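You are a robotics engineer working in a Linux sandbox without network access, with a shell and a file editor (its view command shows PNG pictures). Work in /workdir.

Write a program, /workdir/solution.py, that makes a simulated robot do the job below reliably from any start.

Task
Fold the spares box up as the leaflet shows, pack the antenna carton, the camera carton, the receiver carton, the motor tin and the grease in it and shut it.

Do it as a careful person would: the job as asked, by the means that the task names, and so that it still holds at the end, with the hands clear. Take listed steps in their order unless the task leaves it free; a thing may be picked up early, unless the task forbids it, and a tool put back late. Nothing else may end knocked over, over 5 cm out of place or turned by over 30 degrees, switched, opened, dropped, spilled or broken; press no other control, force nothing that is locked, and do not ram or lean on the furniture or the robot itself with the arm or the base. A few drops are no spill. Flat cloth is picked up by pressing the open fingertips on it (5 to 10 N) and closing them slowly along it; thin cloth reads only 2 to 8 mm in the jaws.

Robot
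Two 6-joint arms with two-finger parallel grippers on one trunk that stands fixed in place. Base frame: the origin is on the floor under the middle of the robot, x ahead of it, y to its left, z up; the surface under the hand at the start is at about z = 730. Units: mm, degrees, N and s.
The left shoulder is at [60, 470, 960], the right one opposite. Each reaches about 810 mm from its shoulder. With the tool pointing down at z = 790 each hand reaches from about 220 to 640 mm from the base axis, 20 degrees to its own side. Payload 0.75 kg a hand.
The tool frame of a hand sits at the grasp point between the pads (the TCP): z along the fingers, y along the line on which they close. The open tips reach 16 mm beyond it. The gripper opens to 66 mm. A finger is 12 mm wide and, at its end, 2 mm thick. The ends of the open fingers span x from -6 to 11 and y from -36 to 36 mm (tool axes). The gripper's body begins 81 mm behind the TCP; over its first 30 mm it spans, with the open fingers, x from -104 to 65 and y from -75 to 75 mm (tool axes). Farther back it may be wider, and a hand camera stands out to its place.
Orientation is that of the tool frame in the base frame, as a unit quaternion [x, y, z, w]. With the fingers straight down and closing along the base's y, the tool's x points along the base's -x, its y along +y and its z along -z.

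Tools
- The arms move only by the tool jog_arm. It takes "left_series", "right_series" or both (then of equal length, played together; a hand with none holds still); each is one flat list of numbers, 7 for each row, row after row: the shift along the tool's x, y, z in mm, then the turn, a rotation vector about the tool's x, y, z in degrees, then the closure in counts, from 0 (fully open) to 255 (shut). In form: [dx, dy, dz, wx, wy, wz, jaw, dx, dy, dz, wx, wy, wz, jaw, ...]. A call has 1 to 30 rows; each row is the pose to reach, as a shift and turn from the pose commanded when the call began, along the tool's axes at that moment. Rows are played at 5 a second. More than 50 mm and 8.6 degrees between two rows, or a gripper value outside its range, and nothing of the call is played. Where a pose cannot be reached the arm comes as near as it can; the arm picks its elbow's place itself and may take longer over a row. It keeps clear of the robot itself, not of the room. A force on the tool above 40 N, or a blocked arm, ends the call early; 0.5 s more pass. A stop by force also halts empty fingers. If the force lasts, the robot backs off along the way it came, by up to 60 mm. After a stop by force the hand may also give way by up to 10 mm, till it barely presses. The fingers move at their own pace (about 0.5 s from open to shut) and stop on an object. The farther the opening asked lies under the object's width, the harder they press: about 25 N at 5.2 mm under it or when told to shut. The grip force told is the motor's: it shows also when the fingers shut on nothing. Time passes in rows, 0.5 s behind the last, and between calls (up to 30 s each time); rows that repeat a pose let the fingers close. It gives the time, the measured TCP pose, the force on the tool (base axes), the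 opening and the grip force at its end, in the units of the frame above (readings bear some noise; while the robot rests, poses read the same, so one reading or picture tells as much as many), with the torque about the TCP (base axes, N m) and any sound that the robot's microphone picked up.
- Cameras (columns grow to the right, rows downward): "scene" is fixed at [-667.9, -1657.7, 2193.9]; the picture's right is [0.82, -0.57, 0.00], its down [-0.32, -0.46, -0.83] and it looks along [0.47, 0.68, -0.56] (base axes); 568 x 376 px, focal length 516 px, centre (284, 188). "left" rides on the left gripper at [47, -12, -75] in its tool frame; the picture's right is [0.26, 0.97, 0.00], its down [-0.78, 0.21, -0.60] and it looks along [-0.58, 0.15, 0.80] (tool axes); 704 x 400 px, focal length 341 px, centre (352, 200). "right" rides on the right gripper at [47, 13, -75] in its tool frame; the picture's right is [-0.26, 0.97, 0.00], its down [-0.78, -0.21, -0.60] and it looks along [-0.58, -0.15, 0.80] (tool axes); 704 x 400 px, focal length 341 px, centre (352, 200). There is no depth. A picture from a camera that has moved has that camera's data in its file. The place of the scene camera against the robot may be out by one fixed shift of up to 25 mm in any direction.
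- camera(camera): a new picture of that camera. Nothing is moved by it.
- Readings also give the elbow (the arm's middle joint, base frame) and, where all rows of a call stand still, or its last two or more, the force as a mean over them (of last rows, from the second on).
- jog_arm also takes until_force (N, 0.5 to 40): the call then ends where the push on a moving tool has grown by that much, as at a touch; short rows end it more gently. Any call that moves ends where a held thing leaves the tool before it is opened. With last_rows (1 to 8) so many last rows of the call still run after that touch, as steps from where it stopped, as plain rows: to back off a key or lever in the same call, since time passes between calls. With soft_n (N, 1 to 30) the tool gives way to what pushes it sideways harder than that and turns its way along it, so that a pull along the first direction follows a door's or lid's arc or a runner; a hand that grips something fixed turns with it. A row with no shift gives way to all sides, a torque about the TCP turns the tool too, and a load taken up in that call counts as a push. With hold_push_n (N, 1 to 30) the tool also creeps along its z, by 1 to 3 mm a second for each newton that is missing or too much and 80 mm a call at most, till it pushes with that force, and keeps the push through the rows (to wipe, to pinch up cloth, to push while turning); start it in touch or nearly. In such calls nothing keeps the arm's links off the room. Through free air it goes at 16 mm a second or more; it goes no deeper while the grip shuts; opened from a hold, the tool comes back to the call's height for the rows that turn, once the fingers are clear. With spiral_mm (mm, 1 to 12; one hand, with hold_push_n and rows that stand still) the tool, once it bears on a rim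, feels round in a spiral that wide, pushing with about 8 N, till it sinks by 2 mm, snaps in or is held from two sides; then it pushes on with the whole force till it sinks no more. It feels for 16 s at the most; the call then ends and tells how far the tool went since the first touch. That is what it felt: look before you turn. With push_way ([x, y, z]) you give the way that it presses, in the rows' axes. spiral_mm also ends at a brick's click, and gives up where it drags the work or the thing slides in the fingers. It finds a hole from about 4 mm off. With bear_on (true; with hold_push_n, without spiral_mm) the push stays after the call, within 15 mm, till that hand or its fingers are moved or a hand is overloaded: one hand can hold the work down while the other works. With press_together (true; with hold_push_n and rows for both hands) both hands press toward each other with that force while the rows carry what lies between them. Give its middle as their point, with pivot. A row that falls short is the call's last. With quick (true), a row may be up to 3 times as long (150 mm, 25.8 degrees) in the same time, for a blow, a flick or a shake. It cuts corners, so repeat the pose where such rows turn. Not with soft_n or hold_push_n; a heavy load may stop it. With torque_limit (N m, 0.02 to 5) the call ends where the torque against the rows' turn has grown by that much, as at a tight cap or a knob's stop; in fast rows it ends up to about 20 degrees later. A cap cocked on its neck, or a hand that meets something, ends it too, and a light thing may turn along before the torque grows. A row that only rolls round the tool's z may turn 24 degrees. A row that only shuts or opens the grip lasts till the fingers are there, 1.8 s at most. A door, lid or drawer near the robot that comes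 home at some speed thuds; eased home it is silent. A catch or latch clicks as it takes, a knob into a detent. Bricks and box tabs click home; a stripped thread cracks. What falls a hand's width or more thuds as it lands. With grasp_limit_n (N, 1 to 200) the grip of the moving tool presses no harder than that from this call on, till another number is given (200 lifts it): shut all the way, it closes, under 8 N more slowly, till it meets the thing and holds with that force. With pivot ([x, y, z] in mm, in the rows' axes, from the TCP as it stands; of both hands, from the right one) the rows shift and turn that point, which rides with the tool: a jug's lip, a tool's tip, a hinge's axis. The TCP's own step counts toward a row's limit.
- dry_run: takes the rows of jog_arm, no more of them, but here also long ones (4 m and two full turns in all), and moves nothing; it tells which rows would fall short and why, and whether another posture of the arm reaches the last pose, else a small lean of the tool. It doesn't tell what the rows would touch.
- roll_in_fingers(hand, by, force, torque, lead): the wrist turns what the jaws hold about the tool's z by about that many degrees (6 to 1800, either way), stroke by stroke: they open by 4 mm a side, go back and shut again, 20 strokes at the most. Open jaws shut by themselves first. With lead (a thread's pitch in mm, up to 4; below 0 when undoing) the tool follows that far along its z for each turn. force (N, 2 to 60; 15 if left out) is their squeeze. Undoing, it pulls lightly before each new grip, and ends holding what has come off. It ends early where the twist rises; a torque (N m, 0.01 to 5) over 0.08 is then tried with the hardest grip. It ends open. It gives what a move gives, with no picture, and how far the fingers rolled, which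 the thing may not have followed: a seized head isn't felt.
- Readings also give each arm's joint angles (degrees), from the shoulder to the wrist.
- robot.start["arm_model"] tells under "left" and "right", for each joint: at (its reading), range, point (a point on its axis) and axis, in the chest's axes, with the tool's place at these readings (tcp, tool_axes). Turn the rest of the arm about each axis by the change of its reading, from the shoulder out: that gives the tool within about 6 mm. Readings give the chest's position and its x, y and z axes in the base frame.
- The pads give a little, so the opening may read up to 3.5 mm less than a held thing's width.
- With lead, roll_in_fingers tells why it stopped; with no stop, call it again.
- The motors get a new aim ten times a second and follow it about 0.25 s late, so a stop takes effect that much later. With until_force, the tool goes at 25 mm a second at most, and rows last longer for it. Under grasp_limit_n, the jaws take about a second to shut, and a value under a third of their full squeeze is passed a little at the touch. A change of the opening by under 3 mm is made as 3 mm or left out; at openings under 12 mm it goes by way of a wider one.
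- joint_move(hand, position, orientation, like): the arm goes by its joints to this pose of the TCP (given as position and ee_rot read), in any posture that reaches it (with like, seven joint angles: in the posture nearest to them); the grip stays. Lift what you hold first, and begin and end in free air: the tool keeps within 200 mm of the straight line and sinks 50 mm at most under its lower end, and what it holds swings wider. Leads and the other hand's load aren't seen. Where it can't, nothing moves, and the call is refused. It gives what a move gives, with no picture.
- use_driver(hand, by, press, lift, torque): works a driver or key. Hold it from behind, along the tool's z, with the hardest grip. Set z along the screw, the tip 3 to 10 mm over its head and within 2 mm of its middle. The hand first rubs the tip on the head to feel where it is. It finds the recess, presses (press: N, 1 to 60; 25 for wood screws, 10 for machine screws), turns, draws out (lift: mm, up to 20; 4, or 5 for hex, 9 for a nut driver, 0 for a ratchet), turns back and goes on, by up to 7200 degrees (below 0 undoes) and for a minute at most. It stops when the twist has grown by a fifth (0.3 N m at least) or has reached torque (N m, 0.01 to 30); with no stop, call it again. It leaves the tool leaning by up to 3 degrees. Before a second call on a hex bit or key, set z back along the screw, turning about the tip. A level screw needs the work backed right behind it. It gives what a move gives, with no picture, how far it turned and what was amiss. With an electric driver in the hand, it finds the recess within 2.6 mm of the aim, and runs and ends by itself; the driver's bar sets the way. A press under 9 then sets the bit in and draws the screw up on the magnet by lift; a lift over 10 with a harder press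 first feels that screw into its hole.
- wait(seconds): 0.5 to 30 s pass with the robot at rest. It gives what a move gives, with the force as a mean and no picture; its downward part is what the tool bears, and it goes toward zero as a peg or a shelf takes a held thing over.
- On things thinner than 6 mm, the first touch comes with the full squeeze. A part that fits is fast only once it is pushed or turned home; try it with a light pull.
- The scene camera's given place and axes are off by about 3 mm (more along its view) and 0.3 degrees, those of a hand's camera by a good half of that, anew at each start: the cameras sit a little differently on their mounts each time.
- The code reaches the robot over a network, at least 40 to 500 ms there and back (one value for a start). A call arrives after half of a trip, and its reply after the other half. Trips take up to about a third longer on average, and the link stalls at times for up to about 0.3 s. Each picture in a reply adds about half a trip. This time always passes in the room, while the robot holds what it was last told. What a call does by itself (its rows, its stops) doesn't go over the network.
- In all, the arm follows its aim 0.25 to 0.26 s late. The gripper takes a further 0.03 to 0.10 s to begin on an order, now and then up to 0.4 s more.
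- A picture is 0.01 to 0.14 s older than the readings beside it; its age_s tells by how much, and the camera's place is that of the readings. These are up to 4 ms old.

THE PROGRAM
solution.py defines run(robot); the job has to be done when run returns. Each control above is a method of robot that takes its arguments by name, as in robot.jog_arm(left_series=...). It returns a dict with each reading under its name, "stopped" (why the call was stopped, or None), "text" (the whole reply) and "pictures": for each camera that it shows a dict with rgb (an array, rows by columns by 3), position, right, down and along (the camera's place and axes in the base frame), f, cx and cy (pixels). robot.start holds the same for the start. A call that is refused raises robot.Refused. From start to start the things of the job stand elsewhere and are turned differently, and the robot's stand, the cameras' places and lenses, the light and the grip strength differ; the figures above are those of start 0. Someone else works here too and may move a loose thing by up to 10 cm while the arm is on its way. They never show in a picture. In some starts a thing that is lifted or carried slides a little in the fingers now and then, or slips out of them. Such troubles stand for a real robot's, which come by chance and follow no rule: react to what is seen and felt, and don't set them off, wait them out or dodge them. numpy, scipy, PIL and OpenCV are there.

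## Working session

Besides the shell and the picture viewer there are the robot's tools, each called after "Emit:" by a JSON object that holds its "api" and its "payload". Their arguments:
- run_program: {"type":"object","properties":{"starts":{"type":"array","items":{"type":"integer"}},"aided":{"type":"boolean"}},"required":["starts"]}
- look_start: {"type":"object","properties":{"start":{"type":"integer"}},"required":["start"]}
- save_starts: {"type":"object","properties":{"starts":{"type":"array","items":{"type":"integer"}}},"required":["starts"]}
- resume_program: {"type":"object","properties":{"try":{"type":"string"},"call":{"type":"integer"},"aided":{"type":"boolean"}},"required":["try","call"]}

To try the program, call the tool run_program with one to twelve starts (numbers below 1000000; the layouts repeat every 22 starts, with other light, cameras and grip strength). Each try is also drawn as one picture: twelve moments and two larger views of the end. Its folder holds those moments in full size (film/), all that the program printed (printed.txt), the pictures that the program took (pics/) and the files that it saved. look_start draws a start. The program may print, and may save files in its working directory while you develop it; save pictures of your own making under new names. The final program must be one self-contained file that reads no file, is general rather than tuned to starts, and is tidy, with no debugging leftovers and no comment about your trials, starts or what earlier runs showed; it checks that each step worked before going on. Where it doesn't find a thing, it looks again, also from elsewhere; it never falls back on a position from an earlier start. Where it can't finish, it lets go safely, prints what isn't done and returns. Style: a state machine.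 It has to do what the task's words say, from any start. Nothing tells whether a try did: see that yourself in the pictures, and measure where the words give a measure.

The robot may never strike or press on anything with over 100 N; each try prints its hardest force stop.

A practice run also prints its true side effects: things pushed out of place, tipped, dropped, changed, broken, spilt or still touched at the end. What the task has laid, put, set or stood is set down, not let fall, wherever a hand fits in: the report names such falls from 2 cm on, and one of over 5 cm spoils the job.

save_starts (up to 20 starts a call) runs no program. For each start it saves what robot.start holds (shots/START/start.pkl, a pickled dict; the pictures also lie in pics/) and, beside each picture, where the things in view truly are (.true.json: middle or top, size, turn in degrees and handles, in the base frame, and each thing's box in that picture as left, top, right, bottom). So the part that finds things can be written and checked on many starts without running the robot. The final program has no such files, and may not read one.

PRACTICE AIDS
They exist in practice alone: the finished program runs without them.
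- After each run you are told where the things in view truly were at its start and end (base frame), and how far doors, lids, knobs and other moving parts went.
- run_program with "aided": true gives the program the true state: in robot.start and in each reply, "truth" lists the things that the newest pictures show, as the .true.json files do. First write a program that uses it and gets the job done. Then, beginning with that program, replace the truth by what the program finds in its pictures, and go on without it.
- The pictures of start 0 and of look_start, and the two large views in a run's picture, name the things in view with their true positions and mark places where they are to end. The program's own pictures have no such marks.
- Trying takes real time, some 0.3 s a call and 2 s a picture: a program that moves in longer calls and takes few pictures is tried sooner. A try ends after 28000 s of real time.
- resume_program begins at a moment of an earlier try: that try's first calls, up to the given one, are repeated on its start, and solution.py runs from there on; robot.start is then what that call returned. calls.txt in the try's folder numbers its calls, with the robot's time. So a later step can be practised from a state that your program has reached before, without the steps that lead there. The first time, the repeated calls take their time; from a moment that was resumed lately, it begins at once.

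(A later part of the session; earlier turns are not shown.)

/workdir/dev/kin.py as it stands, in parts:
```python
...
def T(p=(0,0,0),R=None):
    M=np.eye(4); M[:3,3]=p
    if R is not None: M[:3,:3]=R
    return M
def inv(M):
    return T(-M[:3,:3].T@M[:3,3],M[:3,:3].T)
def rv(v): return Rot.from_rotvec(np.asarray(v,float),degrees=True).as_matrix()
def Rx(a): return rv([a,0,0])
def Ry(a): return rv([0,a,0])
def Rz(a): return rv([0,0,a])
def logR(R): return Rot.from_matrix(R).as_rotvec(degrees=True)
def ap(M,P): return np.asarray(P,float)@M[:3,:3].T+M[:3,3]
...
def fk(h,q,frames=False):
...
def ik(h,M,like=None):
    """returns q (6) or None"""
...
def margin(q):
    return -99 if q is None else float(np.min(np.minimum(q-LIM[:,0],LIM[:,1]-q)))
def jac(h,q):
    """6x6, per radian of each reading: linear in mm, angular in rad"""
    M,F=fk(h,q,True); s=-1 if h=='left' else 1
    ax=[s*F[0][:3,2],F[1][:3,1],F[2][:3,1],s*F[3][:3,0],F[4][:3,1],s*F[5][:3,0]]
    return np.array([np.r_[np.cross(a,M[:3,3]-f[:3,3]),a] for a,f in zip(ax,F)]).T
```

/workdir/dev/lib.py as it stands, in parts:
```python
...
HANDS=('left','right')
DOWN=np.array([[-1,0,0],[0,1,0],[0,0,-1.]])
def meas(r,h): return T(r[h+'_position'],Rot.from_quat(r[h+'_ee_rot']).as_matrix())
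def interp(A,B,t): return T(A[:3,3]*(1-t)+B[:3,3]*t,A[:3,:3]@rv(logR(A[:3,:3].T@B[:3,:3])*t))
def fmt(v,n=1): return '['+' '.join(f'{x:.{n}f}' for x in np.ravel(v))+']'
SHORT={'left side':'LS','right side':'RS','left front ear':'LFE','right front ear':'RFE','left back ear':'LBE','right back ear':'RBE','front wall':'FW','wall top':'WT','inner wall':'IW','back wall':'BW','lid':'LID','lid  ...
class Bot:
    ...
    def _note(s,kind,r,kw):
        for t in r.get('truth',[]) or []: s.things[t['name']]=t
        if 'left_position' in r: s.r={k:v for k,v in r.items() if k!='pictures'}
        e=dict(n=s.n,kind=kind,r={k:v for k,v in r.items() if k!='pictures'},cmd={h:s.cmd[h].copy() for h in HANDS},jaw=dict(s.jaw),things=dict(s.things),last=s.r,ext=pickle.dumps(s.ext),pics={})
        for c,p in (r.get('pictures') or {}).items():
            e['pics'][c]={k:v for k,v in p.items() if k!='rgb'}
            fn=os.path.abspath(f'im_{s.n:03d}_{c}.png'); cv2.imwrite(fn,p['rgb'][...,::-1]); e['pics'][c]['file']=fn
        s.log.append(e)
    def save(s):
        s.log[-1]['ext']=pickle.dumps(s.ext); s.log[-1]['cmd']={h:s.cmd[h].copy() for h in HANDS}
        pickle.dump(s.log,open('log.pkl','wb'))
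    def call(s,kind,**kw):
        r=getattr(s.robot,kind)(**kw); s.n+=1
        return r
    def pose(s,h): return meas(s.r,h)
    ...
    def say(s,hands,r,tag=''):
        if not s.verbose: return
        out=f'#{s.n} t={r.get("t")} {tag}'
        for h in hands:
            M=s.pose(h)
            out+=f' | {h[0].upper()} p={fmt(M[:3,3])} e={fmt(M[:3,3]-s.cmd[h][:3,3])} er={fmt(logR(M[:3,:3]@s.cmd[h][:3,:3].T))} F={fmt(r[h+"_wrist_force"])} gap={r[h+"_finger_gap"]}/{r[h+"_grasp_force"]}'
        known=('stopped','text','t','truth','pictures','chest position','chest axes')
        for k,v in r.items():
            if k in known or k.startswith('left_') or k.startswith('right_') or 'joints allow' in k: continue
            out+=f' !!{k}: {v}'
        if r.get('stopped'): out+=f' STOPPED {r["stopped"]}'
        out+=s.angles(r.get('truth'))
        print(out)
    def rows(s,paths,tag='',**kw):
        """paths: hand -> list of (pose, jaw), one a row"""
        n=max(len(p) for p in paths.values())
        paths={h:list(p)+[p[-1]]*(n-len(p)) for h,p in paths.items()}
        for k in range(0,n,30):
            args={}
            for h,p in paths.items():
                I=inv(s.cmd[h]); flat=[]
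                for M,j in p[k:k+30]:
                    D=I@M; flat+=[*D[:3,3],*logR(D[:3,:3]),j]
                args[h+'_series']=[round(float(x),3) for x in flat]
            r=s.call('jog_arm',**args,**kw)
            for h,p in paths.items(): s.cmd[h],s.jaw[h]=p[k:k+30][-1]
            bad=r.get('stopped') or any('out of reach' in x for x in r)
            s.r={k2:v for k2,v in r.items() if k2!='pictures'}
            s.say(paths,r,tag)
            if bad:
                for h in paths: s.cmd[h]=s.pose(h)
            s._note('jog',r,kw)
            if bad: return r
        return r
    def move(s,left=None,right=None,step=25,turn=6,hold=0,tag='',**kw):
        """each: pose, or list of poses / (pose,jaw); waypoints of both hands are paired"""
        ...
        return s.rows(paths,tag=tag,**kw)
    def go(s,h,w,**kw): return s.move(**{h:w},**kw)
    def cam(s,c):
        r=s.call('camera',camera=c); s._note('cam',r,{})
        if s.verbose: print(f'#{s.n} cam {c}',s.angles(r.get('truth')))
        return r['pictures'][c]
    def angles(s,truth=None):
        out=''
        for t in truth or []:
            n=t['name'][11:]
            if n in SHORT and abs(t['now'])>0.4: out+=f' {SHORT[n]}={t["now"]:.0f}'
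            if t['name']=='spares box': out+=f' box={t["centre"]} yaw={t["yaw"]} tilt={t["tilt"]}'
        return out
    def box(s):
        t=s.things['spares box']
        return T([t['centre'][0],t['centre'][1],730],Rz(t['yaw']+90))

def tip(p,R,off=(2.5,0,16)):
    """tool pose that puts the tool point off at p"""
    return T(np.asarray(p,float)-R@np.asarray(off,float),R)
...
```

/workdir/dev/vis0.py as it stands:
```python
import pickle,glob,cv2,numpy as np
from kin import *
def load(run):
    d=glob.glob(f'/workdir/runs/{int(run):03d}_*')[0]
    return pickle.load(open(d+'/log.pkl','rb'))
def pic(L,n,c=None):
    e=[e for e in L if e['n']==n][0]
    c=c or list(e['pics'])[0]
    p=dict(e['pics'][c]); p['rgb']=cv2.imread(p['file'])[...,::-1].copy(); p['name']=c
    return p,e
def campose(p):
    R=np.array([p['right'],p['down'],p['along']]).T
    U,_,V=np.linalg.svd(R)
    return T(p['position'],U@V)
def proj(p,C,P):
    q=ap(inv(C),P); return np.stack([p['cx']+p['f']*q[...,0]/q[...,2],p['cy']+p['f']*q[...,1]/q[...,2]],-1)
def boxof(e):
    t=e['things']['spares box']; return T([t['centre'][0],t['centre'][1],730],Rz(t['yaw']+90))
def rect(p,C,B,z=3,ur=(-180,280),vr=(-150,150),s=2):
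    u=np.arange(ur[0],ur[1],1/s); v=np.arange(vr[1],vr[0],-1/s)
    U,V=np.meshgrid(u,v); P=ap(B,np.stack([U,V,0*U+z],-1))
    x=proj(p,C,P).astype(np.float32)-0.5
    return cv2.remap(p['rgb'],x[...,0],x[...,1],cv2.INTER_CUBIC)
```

View /workdir/dev/v.png

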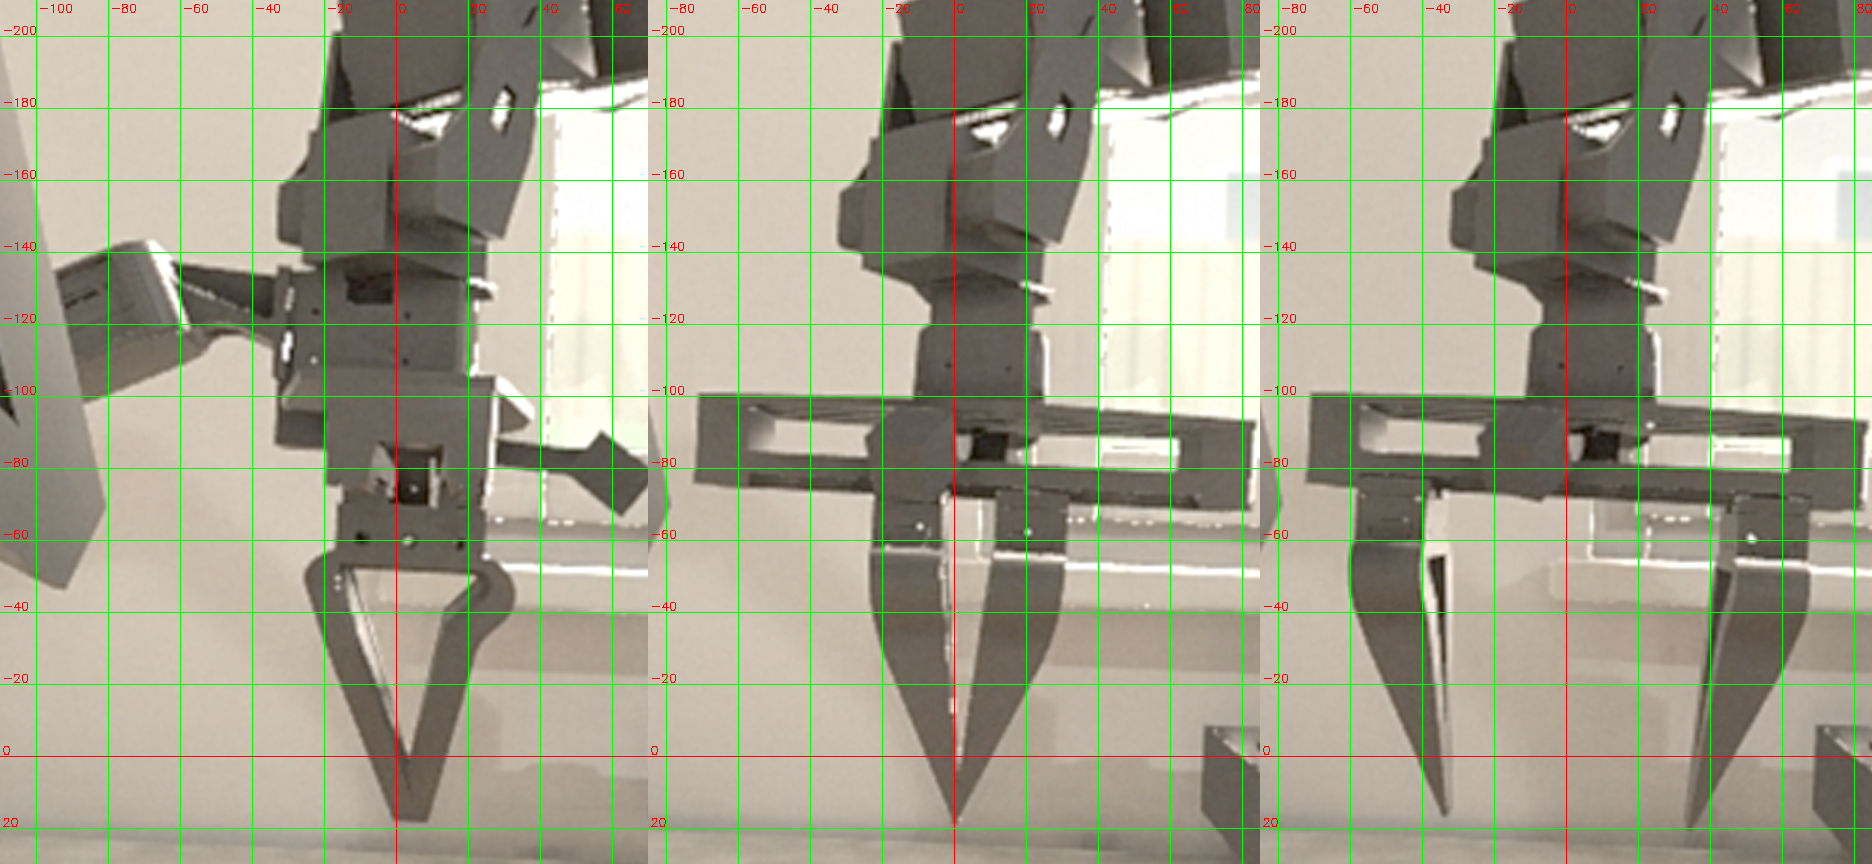

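```bash
cd /workdir
python3 - <<'E'
s=open('dev/lib.py').read()
s=s.replace("""    def go(s,h,w""","""    def jmove(s,h,M):
        q=ik(h,M,s.q(h))
        r=s.call('joint_move',hand=h,position=[float(x) for x in M[:3,3]],orientation=[float(x) for x in Rot.from_matrix(M[:3,:3]).as_quat()],like=[float(x) for x in np.insert(q,2,0)])
        s.cmd[h]=M.copy(); s._note('jmove',r,{}); s.say([h],r,'jmove'); return r
    def wait(s,t):
        r=s.call('wait',seconds=t); s._note('wait',r,{}); return r
    def go(s,h,w""")
open('dev/lib.py','w').write(s)
E
cat > solution.py <<'E'
import sys; sys.path.insert(0,'/workdir/dev')
from lib import *
def run(robot):
    b=Bot(robot); b.verbose=False
    rng=np.random.default_rng(0)
    try:
        b.jmove('left',T([330,250,950],Rx(-15)@DOWN)); b.jmove('right',T([330,-250,950],Rx(15)@DOWN))
        for k in range(40):
            P={}
            for h,s in (('left',1),('right',-1)):
                while 1:
                    M=T([rng.uniform(290,450),s*rng.uniform(90,260),rng.uniform(800,900)],Rx(-s*rng.uniform(0,35))@Ry(rng.uniform(-15,10))@Rz(rng.uniform(-40,40))@DOWN)
                    if k%4: 
                        M=b.cmd[h]@T(rng.normal(size=3)*12,rv(rng.normal(size=3)*2)); 
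                        if M[2,3]<800: continue
                    q=ik(h,M)
                    if margin(q)>10 and q[2]>30 and q[4]>15: break
                P[h]=M
            b.move(**P)
        B=b.box()
        b.move(left=T([330,250,950],Rx(-15)@DOWN),right=T([330,-250,950],Rx(15)@DOWN))
        for h,s in (('left',1),('right',-1)):
            R=Rx(-s*25)@DOWN; p=ap(B,[0,0,0])
            b.go(h,(tip(p+[0,0,60],R),255))
            for z in (10,4,0,-4,-8,-12,-16,-8,0,8,16): b.go(h,tip(p+[0,0,z],R))
            b.go(h,T([330,s*250,950],R))
    finally: b.save()
E
```

```text
(no output)
```

Emit:
{"api": "run_program", "payload": {"starts": [6,19], "aided": true}}

```text
start 6: the program ran to its end; ended at 92 s after 69 calls; force stops 1, the hardest at 40 N; side effects: none; picture: runs/009_start6/film.png
truly, at the start (base frame, mm): spares box middle [322.0, 60.0, 731.0], turned -90.0 degrees; antenna carton middle [547.0, -234.0, 740.0], turned 53.0 degrees; spares box inside top [324.0, 60.0, 733.0], turned -90.0 degrees; camera carton middle [442.0, 286.0, 740.0], turned 54.0 degrees; receiver carton middle [334.0, 242.0, 739.0], turned 167.0 degrees; motor tin middle [316.0, -153.0, 741.0], turned -92.0 degrees; grease middle [427.0, -118.0, 740.0], turned 28.0 degrees; spares box right side middle [321.0, -49.0, 731.0], turned to 0.0 degrees (shut 90.0, open 0.0); spares box right back ear middle [405.0, -50.0, 731.0], turned to 0.0 degrees (shut 90.0, open 0.0); spares box right front ear middle [235.0, -49.0, 731.0], turned to -0.0 degrees (shut 90.0, open 0.0); spares box left side middle [323.0, 169.0, 731.0], turned to 0.0 degrees (shut 90.0, open 0.0); spares box left back ear middle [406.0, 168.0, 731.0], turned to 0.0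 degrees (shut 90.0, open 0.0); spares box right lid wing middle [487.0, -40.0, 731.0], turned to 0.0 degrees (shut 90.0, open 0.0); spares box left front ear middle [236.0, 169.0, 731.0], turned to -0.0 degrees (shut 90.0, open 0.0); spares box back wall middle [406.0, 59.0, 731.0], turned to -0.0 degrees (shut 90.0, open 0.0); spares box left lid wing middle [489.0, 157.0, 731.0], turned to 0.0 degrees (shut 90.0, open 0.0)
truly, at the end (base frame, mm): spares box middle [324.0, 56.0, 731.0], turned -90.0 degrees; antenna carton middle [547.0, -234.0, 740.0], turned 53.0 degrees; spares box inside top [325.0, 56.0, 733.0], turned -90.0 degrees; camera carton middle [442.0, 286.0, 740.0], turned 54.0 degrees; receiver carton middle [334.0, 242.0, 739.0], turned 167.0 degrees; motor tin middle [316.0, -153.0, 741.0], turned -92.0 degrees; grease middle [427.0, -118.0, 740.0], turned 28.0 degrees; spares box left side middle [324.0, 166.0, 732.0], turned to 0.1 degrees (shut 90.0, open 0.0); spares box left back ear middle [408.0, 165.0, 732.0], turned to 0.1 degrees (shut 90.0, open 0.0); spares box left front ear middle [237.0, 166.0, 732.0], turned to 0.1 degrees (shut 90.0, open 0.0); race tray middle [268.0, -380.0, 742.0], turned -90.0 degrees; spares box left lid wing middle [490.0, 155.0, 732.0], turned to 0.0 degrees (shut 90.0, open 0.0); spares box right side middle [324.0, -53.0, 732.0], turned to 0.1 degrees (shut 90.0, open 0.0); spares box right back ear middle [407.0, -53.0, 732.0], turned to 0.2 degrees (shut 90.0, open 0.0); spares box back wall middle [408.0, 56.0, 731.0], turned to 0.0 degrees (shut 90.0, open 0.0); spares box right front ear middle [237.0, -52.0, 732.0], turned to 0.1 degrees (shut 90.0, open 0.0)
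truly, parts that move: spares box right side turns from 90 (shut) to 0 (open) degrees: 0 at the start, 0 to 0.1 on the way, 0.1 at the end; spares box right back ear turns from 90 (shut) to 0 (open) degrees: 0 at the start, 0 to 0.2 on the way, 0.2 at the end; spares box right front ear turns from 90 (shut) to 0 (open) degrees: -0 at the start, -0 to 0.1 on the way, 0.1 at the end; spares box left side turns from 90 (shut) to 0 (open) degrees: 0 at the start, 0 to 0.1 on the way, 0.1 at the end; spares box left back ear turns from 90 (shut) to 0 (open) degrees: 0 at the start, 0 to 0.1 on the way, 0.1 at the end; spares box right lid wing turns from 90 (shut) to 0 (open) degrees: 0 at the start, 0 to 0 on the way, 0 at the end; spares box left front ear turns from 90 (shut) to 0 (open) degrees: -0 at the start, -0 to 0.1 on the way, 0.1 at the end; spares box back wall turns from 90 (shut) to 0 (open) degrees: -0 at the start, -0 to 0.1 on the way, 0 at the end

start 19: the program ran to its end; ended at 99 s after 69 calls; force stops 0; side effects: none; picture: runs/009_start19/film.png
truly, at the start (base frame, mm): spares box middle [326.0, 54.0, 731.0], turned -91.0 degrees; antenna carton middle [598.0, -90.0, 740.0], turned -66.0 degrees; spares box inside top [328.0, 54.0, 733.0], turned -91.0 degrees; camera carton middle [560.0, 242.0, 740.0], turned 8.0 degrees; receiver carton middle [599.0, 350.0, 739.0], turned -111.0 degrees; motor tin middle [402.0, -124.0, 741.0], turned 3.0 degrees; grease middle [403.0, -221.0, 740.0], turned 28.0 degrees; spares box right side middle [323.0, -55.0, 731.0], turned to 0.0 degrees (shut 90.0, open 0.0); spares box right back ear middle [407.0, -57.0, 731.0], turned to 0.0 degrees (shut 90.0, open 0.0); spares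 box right front ear middle [237.0, -53.0, 731.0], turned to -0.0 degrees (shut 90.0, open 0.0); spares box left side middle [329.0, 163.0, 731.0], turned to 0.0 degrees (shut 90.0, open 0.0); spares box left front ear middle [242.0, 165.0, 731.0], turned to -0.0 degrees (shut 90.0, open 0.0); spares box left back ear middle [412.0, 161.0, 731.0], turned to 0.0 degrees (shut 90.0, open 0.0); spares box right lid wing middle [490.0, -48.0, 731.0], turned to 0.0 degrees (shut 90.0, open 0.0); spares box front wall middle [242.0, 56.0, 731.0], turned to -0.0 degrees (shut 90.0, open 0.0); spares box back wall middle [410.0, 52.0, 731.0], turned to -0.0 degrees (shut 90.0, open 0.0)
truly, at the end (base frame, mm): spares box middle [325.0, 52.0, 732.0], turned -91.0 degrees; antenna carton middle [598.0, -90.0, 740.0], turned -66.0 degrees; spares box inside top [327.0, 52.0, 733.0], turned -91.0 degrees; camera carton middle [560.0, 242.0, 740.0], turned 8.0 degrees; receiver carton middle [599.0, 350.0, 739.0], turned -111.0 degrees; motor tin middle [314.0, -171.0, 741.0], turned 3.0 degrees; grease middle [403.0, -221.0, 740.0], turned 28.0 degrees; spares box left side middle [327.0, 161.0, 732.0], turned to 0.1 degrees (shut 90.0, open 0.0); spares box left back ear middle [410.0, 160.0, 732.0], turned to 0.1 degrees (shut 90.0, open 0.0); race tray middle [318.0, -380.0, 742.0], turned -90.0 degrees; spares box left front ear middle [240.0, 162.0, 732.0], turned to 0.1 degrees (shut 90.0, open 0.0); spares box right side middle [324.0, -57.0, 732.0], turned to 0.1 degrees (shut 90.0, open 0.0); spares box left lid wing middle [492.0, 148.0, 732.0], turned to 0.0 degrees (shut 90.0, open 0.0); spares box right back ear middle [407.0, -58.0, 732.0], turned to 0.2 degrees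 (shut 90.0, open 0.0); spares box back wall middle [409.0, 51.0, 732.0], turned to 0.0 degrees (shut 90.0, open 0.0); spares box front wall middle [241.0, 53.0, 732.0], turned to 0.0 degrees (shut 90.0, open 0.0)
truly, parts that move: spares box right side turns from 90 (shut) to 0 (open) degrees: 0 at the start, 0 to 0.1 on the way, 0.1 at the end; spares box right back ear turns from 90 (shut) to 0 (open) degrees: 0 at the start, 0 to 0.2 on the way, 0.2 at the end; spares box right front ear turns from 90 (shut) to 0 (open) degrees: -0 at the start, -0 to 0.1 on the way, 0.1 at the end; spares box left side turns from 90 (shut) to 0 (open) degrees: 0 at the start, 0 to 0.1 on the way, 0.1 at the end; spares box left front ear turns from 90 (shut) to 0 (open) degrees: -0 at the start, -0 to 0.1 on the way, 0.1 at the end; spares box left back ear turns from 90 (shut) to 0 (open) degrees: 0 at the start, 0 to 0.1 on the way, 0.1 at the end; spares box right lid wing turns from 90 (shut) to 0 (open) degrees: 0 at the start, 0 to 0 on the way, 0 at the end; spares box front wall turns from 90 (shut) to 0 (open) degrees: -0 at the start, -0 to 0.1 on the way, 0 at the end
```

```bash
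cd /workdir/dev; cat > ident.py <<'E'
from vis0 import *
from lib import meas,fmt
np.set_printoptions(precision=2,suppress=True,linewidth=200)
for d in ('009_start6','009_start19'):
  L=pickle.load(open(f'/workdir/runs/{d}/log.pkl','rb'))
  for h in ('left','right'):
    D=[];prev=None
    for e in L[2:]:
        r=e['r']; M=meas(r,h); q=np.array(r[h+'_joint angles'])[[0,1,3,4,5,6]]
        q0=q; q=ik(h,M,q); qc=ik(h,e['cmd'][h],q)
        J=jac(h,q); tau=J.T@np.r_[np.array(r[h+'_wrist_force'])/1000,r[h+'_moment']]
        if prev is not None: D.append((e['n'],q,q-prev,q-qc,tau,q-q0,r[h+'_wrist_force'],M[:3,3]-e['cmd'][h][:3,3],M[2,3]+16*M[2,2]-730))
        prev=q
    F=[x for x in D if x[0]<=42]
    mv=np.array([x[2] for x in F]); dq=np.array([x[3] for x in F]); tau=np.array([x[4] for x in F])
    print(d,h,'q-reading',fmt(np.mean([x[5] for x in F],0),2))
    for i in range(6):
        p=mv[:,i]>0.7; n=mv[:,i]<-0.7
        k=np.polyfit(dq[:,i],tau[:,i],1)
        print(f'  j{i} +:{dq[p,i].mean():.2f}({dq[p,i].std():.2f}) -:{dq[n,i].mean():.2f}({dq[n,i].std():.2f})  tau+ {tau[p,i].mean():.2f}({tau[p,i].std():.2f}) tau- {tau[n,i].mean():.2f}({tau[n,i].std():.2f}) K={k[0]:.2f},{k[1]:.2f}')
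    if d=='009_start19' or h=='right':
      for x in D:
        if (h=='left' and 44<=x[0]<=55) or (h=='right' and 57<=x[0]<=68): print('    ',x[0],'z',round(x[8],1),'dq',fmt(x[3],2),'tau',fmt(x[4],2),'F',fmt(x[6]),'e',fmt(x[7]))
print([e['r']['text'] for e in pickle.load(open(f'/workdir/runs/009_start6/log.pkl','rb')) if e['r'].get('stopped')])
E
python3 ident.py
```

```text
009_start6 left q-reading [0.01 -0.00 0.00 -0.04 -0.03 0.08]
  j0 +:-0.11(0.11) -:0.16(0.19)  tau+ -0.13(0.32) tau- 0.05(0.35) K=0.47,-0.05
  j1 +:0.18(0.08) -:1.51(0.27)  tau+ -0.01(0.57) tau- 0.34(0.17) K=0.40,-0.10
  j2 +:-0.07(0.14) -:0.89(0.21)  tau+ -1.72(0.55) tau- 1.90(0.53) K=3.43,-1.36
  j3 +:-0.11(0.41) -:0.13(0.48)  tau+ -0.03(0.15) tau- -0.03(0.13) K=0.03,-0.03
  j4 +:-0.28(0.24) -:0.18(0.29)  tau+ 0.57(0.85) tau- -0.37(0.96) K=-0.76,-0.03
  j5 +:-0.14(0.55) -:0.12(0.42)  tau+ 0.03(0.03) tau- -0.01(0.05) K=-0.00,0.01
009_start6 right q-reading [0.00 -0.00 0.01 -0.00 -0.06 0.06]
  j0 +:-0.17(0.08) -:0.09(0.08)  tau+ -0.18(0.44) tau- 0.19(0.54) K=0.40,0.00
  j1 +:0.25(0.14) -:1.60(0.21)  tau+ 0.21(0.41) tau- 0.80(0.51) K=0.45,-0.06
  j2 +:-0.07(0.17) -:0.86(0.24)  tau+ -1.93(0.43) tau- 1.87(0.47) K=3.36,-1.47
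  j3 +:-0.42(0.28) -:0.14(0.29)  tau+ -0.05(0.23) tau- 0.02(0.20) K=0.08,-0.02
  j4 +:-0.28(0.19) -:0.22(0.25)  tau+ 0.05(1.10) tau- -0.39(1.06) K=-0.37,-0.27
  j5 +:-0.20(0.34) -:0.43(0.26)  tau+ 0.00(0.04) tau- -0.02(0.04) K=-0.03,-0.00
     57 z 48.8 dq [-0.07 0.58 0.92 0.02 -0.06 -0.14] tau [0.73 0.56 2.38 -0.04 1.42 0.01] F [-5.1 -7.1 1.3] e [-2.9 -6.1 -11.1]
     58 z 2.9 dq [-0.07 0.46 0.27 -0.43 0.62 0.61] tau [0.29 -3.16 0.73 -0.00 1.39 -0.05] F [-4.7 -8.5 9.2] e [-2.1 -5.1 -7.0]
     59 z 2.5 dq [-0.09 -0.02 0.19 -0.21 0.41 0.46] tau [0.50 -5.39 -0.33 0.14 1.32 -0.06] F [-5.2 -8.8 13.3] e [-0.5 -2.5 -1.4]
     60 z 2.3 dq [-0.10 -0.32 0.07 -0.15 0.49 0.47] tau [0.30 -6.67 -0.93 0.22 1.20 -0.01] F [-5.2 -9.3 15.6] e [0.2 -1.0 2.3]
     61 z 2.4 dq [-0.07 -0.67 0.00 -0.05 0.38 0.46] tau [-0.06 -8.96 -2.09 0.24 1.00 -0.07] F [-4.7 -10.0 19.6] e [1.0 1.0 6.4]
     62 z 2.3 dq [-0.11 -1.02 0.01 0.29 0.33 0.08] tau [-0.43 -9.99 -2.35 0.27 0.99 -0.02] F [-4.9 -11.5 21.7] e [1.7 2.5 10.2]
     63 z 2.2 dq [-0.19 -1.32 -0.10 0.73 0.43 -0.27] tau [-0.06 -10.87 -2.52 0.34 1.19 -0.04] F [-5.9 -12.3 23.7] e [2.7 4.1 14.1]
     64 z 2.0 dq [-0.17 -1.55 -0.35 0.65 0.45 -0.12] tau [0.41 -12.09 -3.05 0.51 1.18 -0.03] F [-6.9 -12.5 25.9] e [3.8 6.2 17.8]
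     65 z 2.1 dq [-0.12 -0.57 -0.56 0.96 -0.35 -0.54] tau [-0.11 -9.56 -3.97 0.57 -0.30 0.06] F [-2.4 -4.9 17.8] e [3.8 6.3 9.9]
     66 z 2.7 dq [-0.08 0.29 -0.79 0.94 -0.63 -0.59] tau [-0.41 -6.12 -4.93 0.57 -1.81 0.08] F [3.3 5.4 7.7] e [3.1 5.5 2.6]
     67 z 2.6 dq [-0.12 1.03 -0.76 0.81 -0.44 -0.59] tau [-0.52 -4.94 -5.10 0.49 -2.24 0.05] F [5.0 8.3 4.5] e [1.6 2.3 -5.4]
     68 z 2.7 dq [-0.08 1.65 -0.53 0.48 -0.35 -0.50] tau [-0.67 -0.94 -2.59 0.12 -1.53 0.05] F [4.8 7.2 -1.5] e [-0.4 -1.2 -13.2]
009_start19 left q-reading [0.01 -0.00 0.02 -0.06 -0.04 0.11]
  j0 +:-0.14(0.15) -:0.22(0.13)  tau+ -0.13(0.32) tau- 0.08(0.30) K=0.41,-0.00
  j1 +:0.14(0.17) -:1.48(0.41)  tau+ -0.18(0.59) tau- 0.47(0.27) K=0.58,-0.15
  j2 +:-0.01(0.26) -:0.94(0.20)  tau+ -1.58(0.44) tau- 1.72(0.39) K=2.93,-1.28
  j3 +:-0.19(0.33) -:0.23(0.25)  tau+ -0.04(0.13) tau- -0.03(0.10) K=0.03,-0.03
  j4 +:-0.32(0.13) -:0.30(0.30)  tau+ 0.47(0.76) tau- -0.42(0.85) K=-0.52,-0.03
  j5 +:-0.21(0.32) -:0.32(0.28)  tau+ 0.02(0.05) tau- -0.03(0.04) K=-0.04,0.00
     44 z 54.3 dq [-0.15 0.14 0.78 -0.21 0.67 -0.10] tau [-0.21 -0.11 1.76 -0.32 1.05 -0.06] F [-2.7 5.4 2.6] e [-4.5 6.3 -5.6]
     45 z 5.3 dq [-0.12 0.20 0.60 0.04 0.55 -0.39] tau [0.34 -1.23 1.08 -0.13 0.97 -0.06] F [-3.3 4.3 5.3] e [-4.2 4.9 -4.6]
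     46 z 5.2 dq [0.01 -0.37 0.33 -0.52 0.38 0.79] tau [-0.39 -4.76 0.06 -0.05 1.06 -0.06] F [-3.6 7.6 13.8] e [-1.8 1.7 1.2]
     47 z 5.2 dq [0.01 -0.83 0.25 -0.78 0.62 1.14] tau [0.32 -6.83 -0.38 0.14 1.52 -0.05] F [-5.8 8.5 19.1] e [-1.0 0.5 5.2]
     48 z 5.2 dq [-0.02 -1.24 0.15 -0.56 0.79 1.03] tau [0.43 -8.13 -0.35 0.20 1.83 -0.04] F [-7.3 10.4 22.7] e [0.0 -1.3 9.2]
     49 z 5.0 dq [0.03 -1.62 0.06 -0.60 0.81 1.20] tau [0.14 -9.96 -0.98 0.26 1.81 -0.01] F [-7.5 11.7 26.9] e [0.9 -3.2 12.9]
     50 z 5.1 dq [-0.00 -2.08 0.06 -0.32 0.83 0.99] tau [0.35 -11.24 -1.16 0.36 2.10 0.01] F [-8.7 12.9 30.2] e [2.1 -4.8 17.0]
     51 z 5.0 dq [0.05 -2.53 0.09 -0.32 0.73 0.97] tau [0.52 -13.52 -1.91 0.46 2.21 -0.00] F [-9.8 14.0 35.4] e [3.1 -6.4 20.8]
     52 z 5.2 dq [0.14 -1.39 -0.21 0.31 0.05 0.58] tau [0.46 -9.06 -4.14 0.79 0.23 0.09] F [-1.7 1.2 19.5] e [3.0 -6.3 13.0]
     53 z 5.1 dq [0.29 -0.26 -0.52 0.23 -0.63 1.12] tau [0.39 -5.56 -4.06 0.77 -0.80 0.16] F [0.9 -3.6 9.4] e [2.9 -5.9 5.0]
     54 z 5.3 dq [0.18 0.57 -0.47 -0.16 -0.34 0.71] tau [0.21 -2.78 -4.02 0.52 -1.40 0.00] F [4.1 -7.3 1.8] e [0.7 -2.0 -2.7]
     55 z 5.6 dq [0.07 1.21 0.08 0.23 -0.46 -0.06] tau [-0.10 -0.39 -2.58 0.37 -1.29 0.07] F [4.1 -6.4 -2.9] e [-2.2 2.7 -10.3]
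009_start19 right q-reading [0.00 0.01 0.03 0.02 -0.06 0.04]
  j0 +:-0.14(0.11) -:0.13(0.09)  tau+ -0.25(0.30) tau- 0.14(0.60) K=1.32,-0.09
  j1 +:0.20(0.12) -:1.66(0.21)  tau+ 0.32(0.51) tau- 0.80(0.55) K=0.35,0.10
  j2 +:-0.05(0.25) -:1.10(0.13)  tau+ -2.10(0.40) tau- 2.26(0.44) K=3.32,-1.58
  j3 +:-0.41(0.18) -:0.16(0.22)  tau+ -0.12(0.24) tau- -0.03(0.23) K=0.13,-0.05
  j4 +:-0.30(0.17) -:0.26(0.24)  tau+ 0.08(1.21) tau- -0.45(1.09) K=-0.76,-0.27
  j5 +:-0.12(0.24) -:0.28(0.22)  tau+ 0.02(0.05) tau- -0.03(0.05) K=-0.05,0.01
     57 z 52.6 dq [-0.18 0.16 0.93 -0.13 0.33 0.06] tau [0.42 0.67 2.64 -0.07 1.50 0.06] F [-5.2 -8.0 1.2] e [-2.1 -6.7 -7.3]
     58 z 4.7 dq [-0.16 -0.01 0.77 -0.72 0.59 0.85] tau [0.10 -1.44 1.57 -0.16 1.51 -0.04] F [-4.2 -8.0 6.2] e [-1.7 -7.0 -5.1]
     59 z 4.6 dq [-0.18 -0.27 0.20 -0.51 0.72 0.79] tau [0.17 -4.99 -0.09 0.10 1.36 -0.02] F [-4.8 -8.9 12.7] e [0.3 -3.2 0.7]
     60 z 4.5 dq [-0.18 -0.65 0.30 -0.17 0.42 0.53] tau [0.60 -6.42 -0.35 0.24 1.59 -0.03] F [-6.4 -10.5 15.9] e [1.0 -1.4 4.5]
     61 z 4.4 dq [-0.17 -0.92 0.06 -0.26 0.51 0.57] tau [-0.32 -8.69 -1.72 0.22 1.21 -0.05] F [-4.7 -10.8 19.6] e [2.1 0.5 8.4]
     62 z 4.5 dq [-0.18 -1.27 -0.03 -0.18 0.58 0.68] tau [0.12 -9.70 -1.80 0.28 1.46 -0.09] F [-6.2 -12.2 22.0] e [3.0 2.0 12.4]
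     63 z 4.5 dq [-0.17 -1.67 -0.01 -0.23 0.49 0.87] tau [-0.06 -11.28 -2.57 0.34 1.32 -0.09] F [-6.1 -12.7 24.8] e [3.9 3.4 16.4]
     64 z 4.6 dq [-0.17 -1.95 -0.23 -0.19 0.67 0.82] tau [-0.06 -12.07 -3.13 0.42 1.17 -0.07] F [-5.9 -12.3 25.9] e [4.7 5.3 20.4]
     65 z 4.7 dq [-0.15 -0.94 -0.50 0.28 -0.02 0.27] tau [-0.51 -9.51 -3.04 0.42 0.30 0.01] F [-3.4 -8.5 19.2] e [4.6 5.4 12.5]
     66 z 4.8 dq [-0.07 -0.02 -0.67 0.26 -0.66 0.65] tau [-0.14 -6.93 -4.77 0.64 -1.50 0.09] F [1.7 3.2 10.0] e [4.3 5.0 4.7]
     67 z 4.9 dq [-0.07 0.80 -0.85 0.06 -0.34 0.65] tau [-0.15 -3.94 -3.65 0.47 -1.52 0.08] F [2.7 5.1 4.2] e [2.7 2.5 -3.1]
     68 z 4.9 dq [-0.05 1.50 -0.77 -0.14 -0.09 0.54] tau [-0.61 -2.50 -3.86 0.41 -2.12 0.09] F [5.1 8.1 0.2] e [0.5 -0.7 -11.0]
["t: 66.1\nleft_position: [324.8, 61.9, 749.8]\nleft_ee_rot: [0.003, 0.975, -0.224, 0.002]\nleft_wrist_force: [1.2, -1.6, 0.3]\nleft_moment: [0.01, -0.02, 0.02]\nleft_finger_gap: 0.0\nleft_grasp_force: 0.0\nleft_joint angles: [50.5, 37.0, 0.0, 104.3, 42.7, 24.0, 12.9]\nleft_elbow: [205.0, 294.1, 1163.9]\nright_position: [328.4, -250.8, 942.0]\nright_ee_rot: [0.0, 0.992, 0.125, -0.01]\nright_wrist_force: [1.2, 0.6, 1.3]\nright_moment: [-0.14, 0.13, 0.09]\nright_finger_gap: 65.9\nright_grasp_force: 0.0\nright_joint angles: [31.9, -2.1, 0.0, 117.0, 14.9, 59.2, 24.9]\nright_elbow: [100.9, -443.9, 1262.0]\nleft joints allow a turn about the tool's z of: [190.0, -160.0]\nchest position: [-0.2, -0.0, 960.0]\nchest axes: [[1.0, 0.0, 0.0], [0.0, 1.0, 0.0], [0.0, 0.0, 1.0]]\nstops so far: 1, the hardest at 40 N\nstopped in row 1 (left hand): the force on the tool passed its limit at 40 N (the readings are from after the stop); the commanded pose is now the measured one"]
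```

```bash
cd /workdir
cat > dev/mot.py <<'E'
from lib import *
BIAS=np.array([0,.87,.43,0,0,0]); FRIC=np.array([.14,.68,.5,.2,.28,.25]); STIFF=np.array([1.2,3.5,3.8,0.8,2.3,0.5])
SIDE={'left':1,'right':-1}; OTHER={'left':'right','right':'left'}
MIR=np.diag([1,-1,1,1.])
def jawof(gap): return float(np.clip(255*(1-gap/66),0,255))
class W:
    def __init__(s,M,gap=None,F=(0,0,0)): s.M=M; s.gap=gap; s.F=np.array(F,float)
class Mover(Bot):
    def __init__(s,robot,resume=None):
        super().__init__(robot,resume); s.verbose=False
        if 'arm' not in s.ext:
            s.ext['arm']={h:dict(M=s.pose(h),F=np.zeros(3),gap=66.,sg=np.zeros(6),res=np.zeros(6)) for h in HANDS}
        s.arm=s.ext['arm']
    def qm(s,h):
        q=ik(h,s.pose(h),s.q(h)); return s.q(h) if q is None else q
    def home(s,h,M):
        s.jmove(h,M); s.arm[h].update(M=s.pose(h),F=np.zeros(3))
    def play(s,step=25,turn=6,hold=0,tag='',free=False,opts={},**ways):
        ways={h:[x if isinstance(x,W) else W(x) for x in (w if isinstance(w,list) else [w])] for h,w in ways.items()}
        m=max(len(w) for w in ways.values()); dense={}; cur={}
        for h,w in ways.items():
            a=s.arm[h]; cur[h]=W(s.pose(h) if free else a['M'],a['gap'],a['F']); dense[h]=[]; prev=cur[h]; out=[]
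            for x in w+[w[-1]]*(m-len(w)):
                prev=W(prev.M if x.M is None else x.M,prev.gap if x.gap is None else x.gap,x.F); out.append(prev)
            ways[h]=out
        for i in range(m):
            n=1
            for h in ways:
                D=inv(cur[h].M)@ways[h][i].M
                n=max(n,int(np.ceil(max(np.linalg.norm(D[:3,3])/step,np.linalg.norm(logR(D[:3,:3]))/turn,np.linalg.norm(ways[h][i].F-cur[h].F)/6)-1e-6)))
            for h in ways:
                A,B=cur[h],ways[h][i]
                dense[h]+=[W(interp(A.M,B.M,k/n),A.gap+(B.gap-A.gap)*k/n,A.F+(B.F-A.F)*k/n) for k in range(1,n+1)]
                cur[h]=B
        paths={}; q0={}; qd={}
        for h in ways:
            a=s.arm[h]; q0[h]=s.qm(h); qp=q0[h] if free else ik(h,a['M'],q0[h]); paths[h]=[]
            if qp is None: qp=q0[h]
            for x in dense[h]:
                q=ik(h,x.M,qp)
                if margin(q)<0.5: raise RuntimeError(f'{h} unreachable {fmt(x.M[:3,3])} {q}')
                a['sg']=np.clip(a['sg']+(q-qp)/0.06,-1,1); qp=q
                qc=q-BIAS-a['res']+FRIC*a['sg']+(jac(h,q)[:3].T@x.F/1000)/STIFF
                paths[h].append((fk(h,qc),jawof(max(x.gap,0))))
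            paths[h]+=[paths[h][-1]]*hold; qd[h]=qp
            a.update(M=cur[h].M,gap=cur[h].gap,F=cur[h].F)
        r=s.rows(paths,tag=tag,**opts)
        bad=r.get('stopped') or any('out of reach' in x for x in r)
        for h in ways:
            a=s.arm[h]
            if bad: a.update(M=s.pose(h),F=np.zeros(3))
            elif free:
                q=s.qm(h); ok=(np.abs(a['sg'])>0.99)&(np.abs(qd[h]-q0[h])>0.1)
                a['res']=np.clip(a['res']+np.where(ok,0.8*(q-qd[h]),0),-0.8,0.8)
        s.report(ways,r,tag); s.log[-1]['ext']=pickle.dumps(s.ext)
        return r
    def report(s,hs,r,tag):
        out=f'#{s.n} {tag}'
        for h in hs:
            out+=f' |{h[0].upper()} e={fmt(s.pose(h)[:3,3]-s.arm[h]["M"][:3,3])} F={fmt(r[h+"_wrist_force"],0)} g={r[h+"_finger_gap"]:.0f}'
        known=('stopped','text','t','truth','pictures','chest position','chest axes','stops so far')
        for k,v in r.items():
            if k in known or k.startswith('left_') or k.startswith('right_') or 'joints allow' in k: continue
            out+=f' !!{k}: {v}'
        if r.get('stopped'): out+=f' STOPPED {r["stopped"]}'
        if tag or '!!' in out or 'STOPPED' in out: print(out+s.changes(r))
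    def changes(s,r):
        out=''; seen=s.ext.setdefault('seen',{})
        for t in r.get('truth') or []:
            n=t['name'][11:]
            if n in SHORT:
                if abs(t['now']-seen.get(n,0))>1: out+=f' {SHORT[n]}={t["now"]:.0f}'; seen[n]=t['now']
            elif t['name']=='spares box':
                v=(t['centre'],t['yaw'],t['tilt'])
                if v!=seen.get('box'): out+=f' box={fmt(t["centre"],0)}@{t["yaw"]+90:.0f}'+(f' tilt={t["tilt"]}' if t['tilt'] else ''); seen['box']=v
        return out
    def look(s,*cs):
        for c in cs:
            p=s.cam(c); print(f'#{s.n} cam {c}'+s.changes(s.log[-1]['r']))
        return p
    def reach(s,tol=1.2,tag='',**ways):
        kw={k:ways.pop(k) for k in list(ways) if k not in HANDS}
        r=s.play(free=True,**kw,**ways)
        for k in range(2):
            off={h:s.arm[h]['M'] for h in ways if np.linalg.norm(s.pose(h)[:3,3]-s.arm[h]['M'][:3,3])>tol}
            if not off: break
            r=s.play(free=True,**off)
        if tag: s.report(ways,r,tag)
        return r
def place(F,h,p,R,off=(3,0,16)):
    """p,R,off are written for the right hand in frame F; mirrored for the left"""
    M=tip(p,R,off)
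    return F@(MIR@M@MIR if h=='left' else M)
def vec(F,h,v):
    v=np.array(v,float); v[1]*=-SIDE[h]; return F[:3,:3]@v
E
cat > dev/ops.py <<'E'
from mot import *
UPZ=lambda M,d: T([0,0,d])@M
def rest(h): return T([330,SIDE[h]*260,900],Rx(-SIDE[h]*15)@DOWN)
def move_item(b,h,name,xy,yaw2=None):
    t=b.things[name]; c=np.array(t['centre']); yaw=t['yaw'] if t['size'][0]!=t['size'][1] else 0
    yaw=(yaw+90)%180-90; yaw2=yaw if yaw2 is None else yaw2
    A=tip([c[0],c[1],734],Rz(yaw)@DOWN); B=tip([xy[0],xy[1],735],Rz(yaw2)@DOWN)
    b.reach(**{h:W(UPZ(A,60),66)}); b.play(step=12,**{h:A}); b.play(**{h:W(A,t['size'][1]-6)},hold=2,tag='grip')
    b.play(**{h:[UPZ(A,35),UPZ(B,35),B]}); b.play(**{h:[W(B,66),W(B,66),UPZ(B,80)]},tag='put')
def hold(b,h,F,x,y,N=14,lean=25,z=3,turn=0):
    R=Rx(lean)@Rz(turn)@DOWN
    b.reach(**{h:[W(place(F,h,[x,y,70],R),0),place(F,h,[x,y,z+10],R)]})
    b.play(step=4,tag='hold',**{h:[place(F,h,[x,y,z],R),W(None,None,[0,0,-N])]})
def unhold(b,h):
    M=b.pose(h); b.arm[h]['M']=M
    b.play(step=10,**{h:[W(M),UPZ(M,10),UPZ(M,80)]})
def fold(b,h,F,x,d,Rad,top,lean=20,push=5,r2=None,look=False,endF=3,dbg=False):
    """hinge at y=-d of frame F, flap of radius Rad lying towards -y"""
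    R=Rx(lean)@DOWN; off=(3,-33,16); P=lambda y,z: place(F,h,[x,y,z],R,off); I=inv(F)
    y0=-d-Rad-9
    b.reach(**{h:[W(P(y0,60),66),P(y0,8)]})
    b.play(step=3,tag='table',**{h:P(y0,-4)})
    z0=ap(I@b.pose(h),(3,33*SIDE[h],16))[2]; print('   table z',round(z0,1))
    b.arm[h]['M']=P(y0,z0)
    b.play(step=3,tag='edge',**{h:[W(P(y0+3,z0)),W(P(-d-Rad,z0)),W(None,None,vec(F,h,[0,push,0]))]})
    ye=ap(I@b.pose(h),(3,33*SIDE[h],16))[1]*-SIDE[h]; print('   edge at',round(ye+d+Rad,1))
    if look: b.look(h)
    r2=r2 or Rad*0.68
    def A(a):
        r=np.interp(a,[35,80],[Rad,r2]); c,s_=np.cos(np.radians(a)),np.sin(np.radians(a))
        fr=np.interp(a,[30,60],[push,0]); ft=np.interp(a,[0,90,180],[0.5,2,endF])
        return W(P(-d-r*c,z0*max(0,1-a/90)+r*s_+3*a/180),None,vec(F,h,[0,fr*c+ft*s_,-fr*s_+ft*c]))
    angs=list(np.arange(5,top,7.))+[top]
    if dbg:
        for k in range(0,len(angs),3): b.play(step=5,tag=f'a{angs[k:k+3][-1]}',**{h:[A(a) for a in angs[k:k+3]]})
    else: b.play(step=5,tag=f'fold {top}',hold=2,**{h:[A(a) for a in angs]})
    b.play(step=8,tag='back',**{h:[W(A(a).M) for a in np.arange(top-10,60,-12)]+[P(-d-30,40),P(-d-30,75)]})
E
cat > solution.py <<'E'
import sys; sys.path.insert(0,'/workdir/dev')
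from ops import *
def run(robot):
    b=Mover(robot)
    try:
        for h in HANDS: b.home(h,rest(h))
        move_item(b,'left','receiver carton',(500,380))
        move_item(b,'left','camera carton',(490,300))
        b.play(left=rest('left'))
        move_item(b,'right','motor tin',(440,-330))
        move_item(b,'right','grease',(510,-330))
        B=b.box()
        hold(b,'left',B,0,-45,N=6)
        M=b.arm['left']['M']
        b.play(left=W(T([10,-60,0])@M,None,[0,-3,-6]),step=6,tag='drag')
        unhold(b,'left'); b.look('scene')
        B=b.box(); hold(b,'left',B,0,-45); B=b.box()
        fold(b,'right',B,0,86,45.5,150,dbg=True,look=True)
        b.look('right')
    finally: b.save()
E
```

```text
(no output)
```

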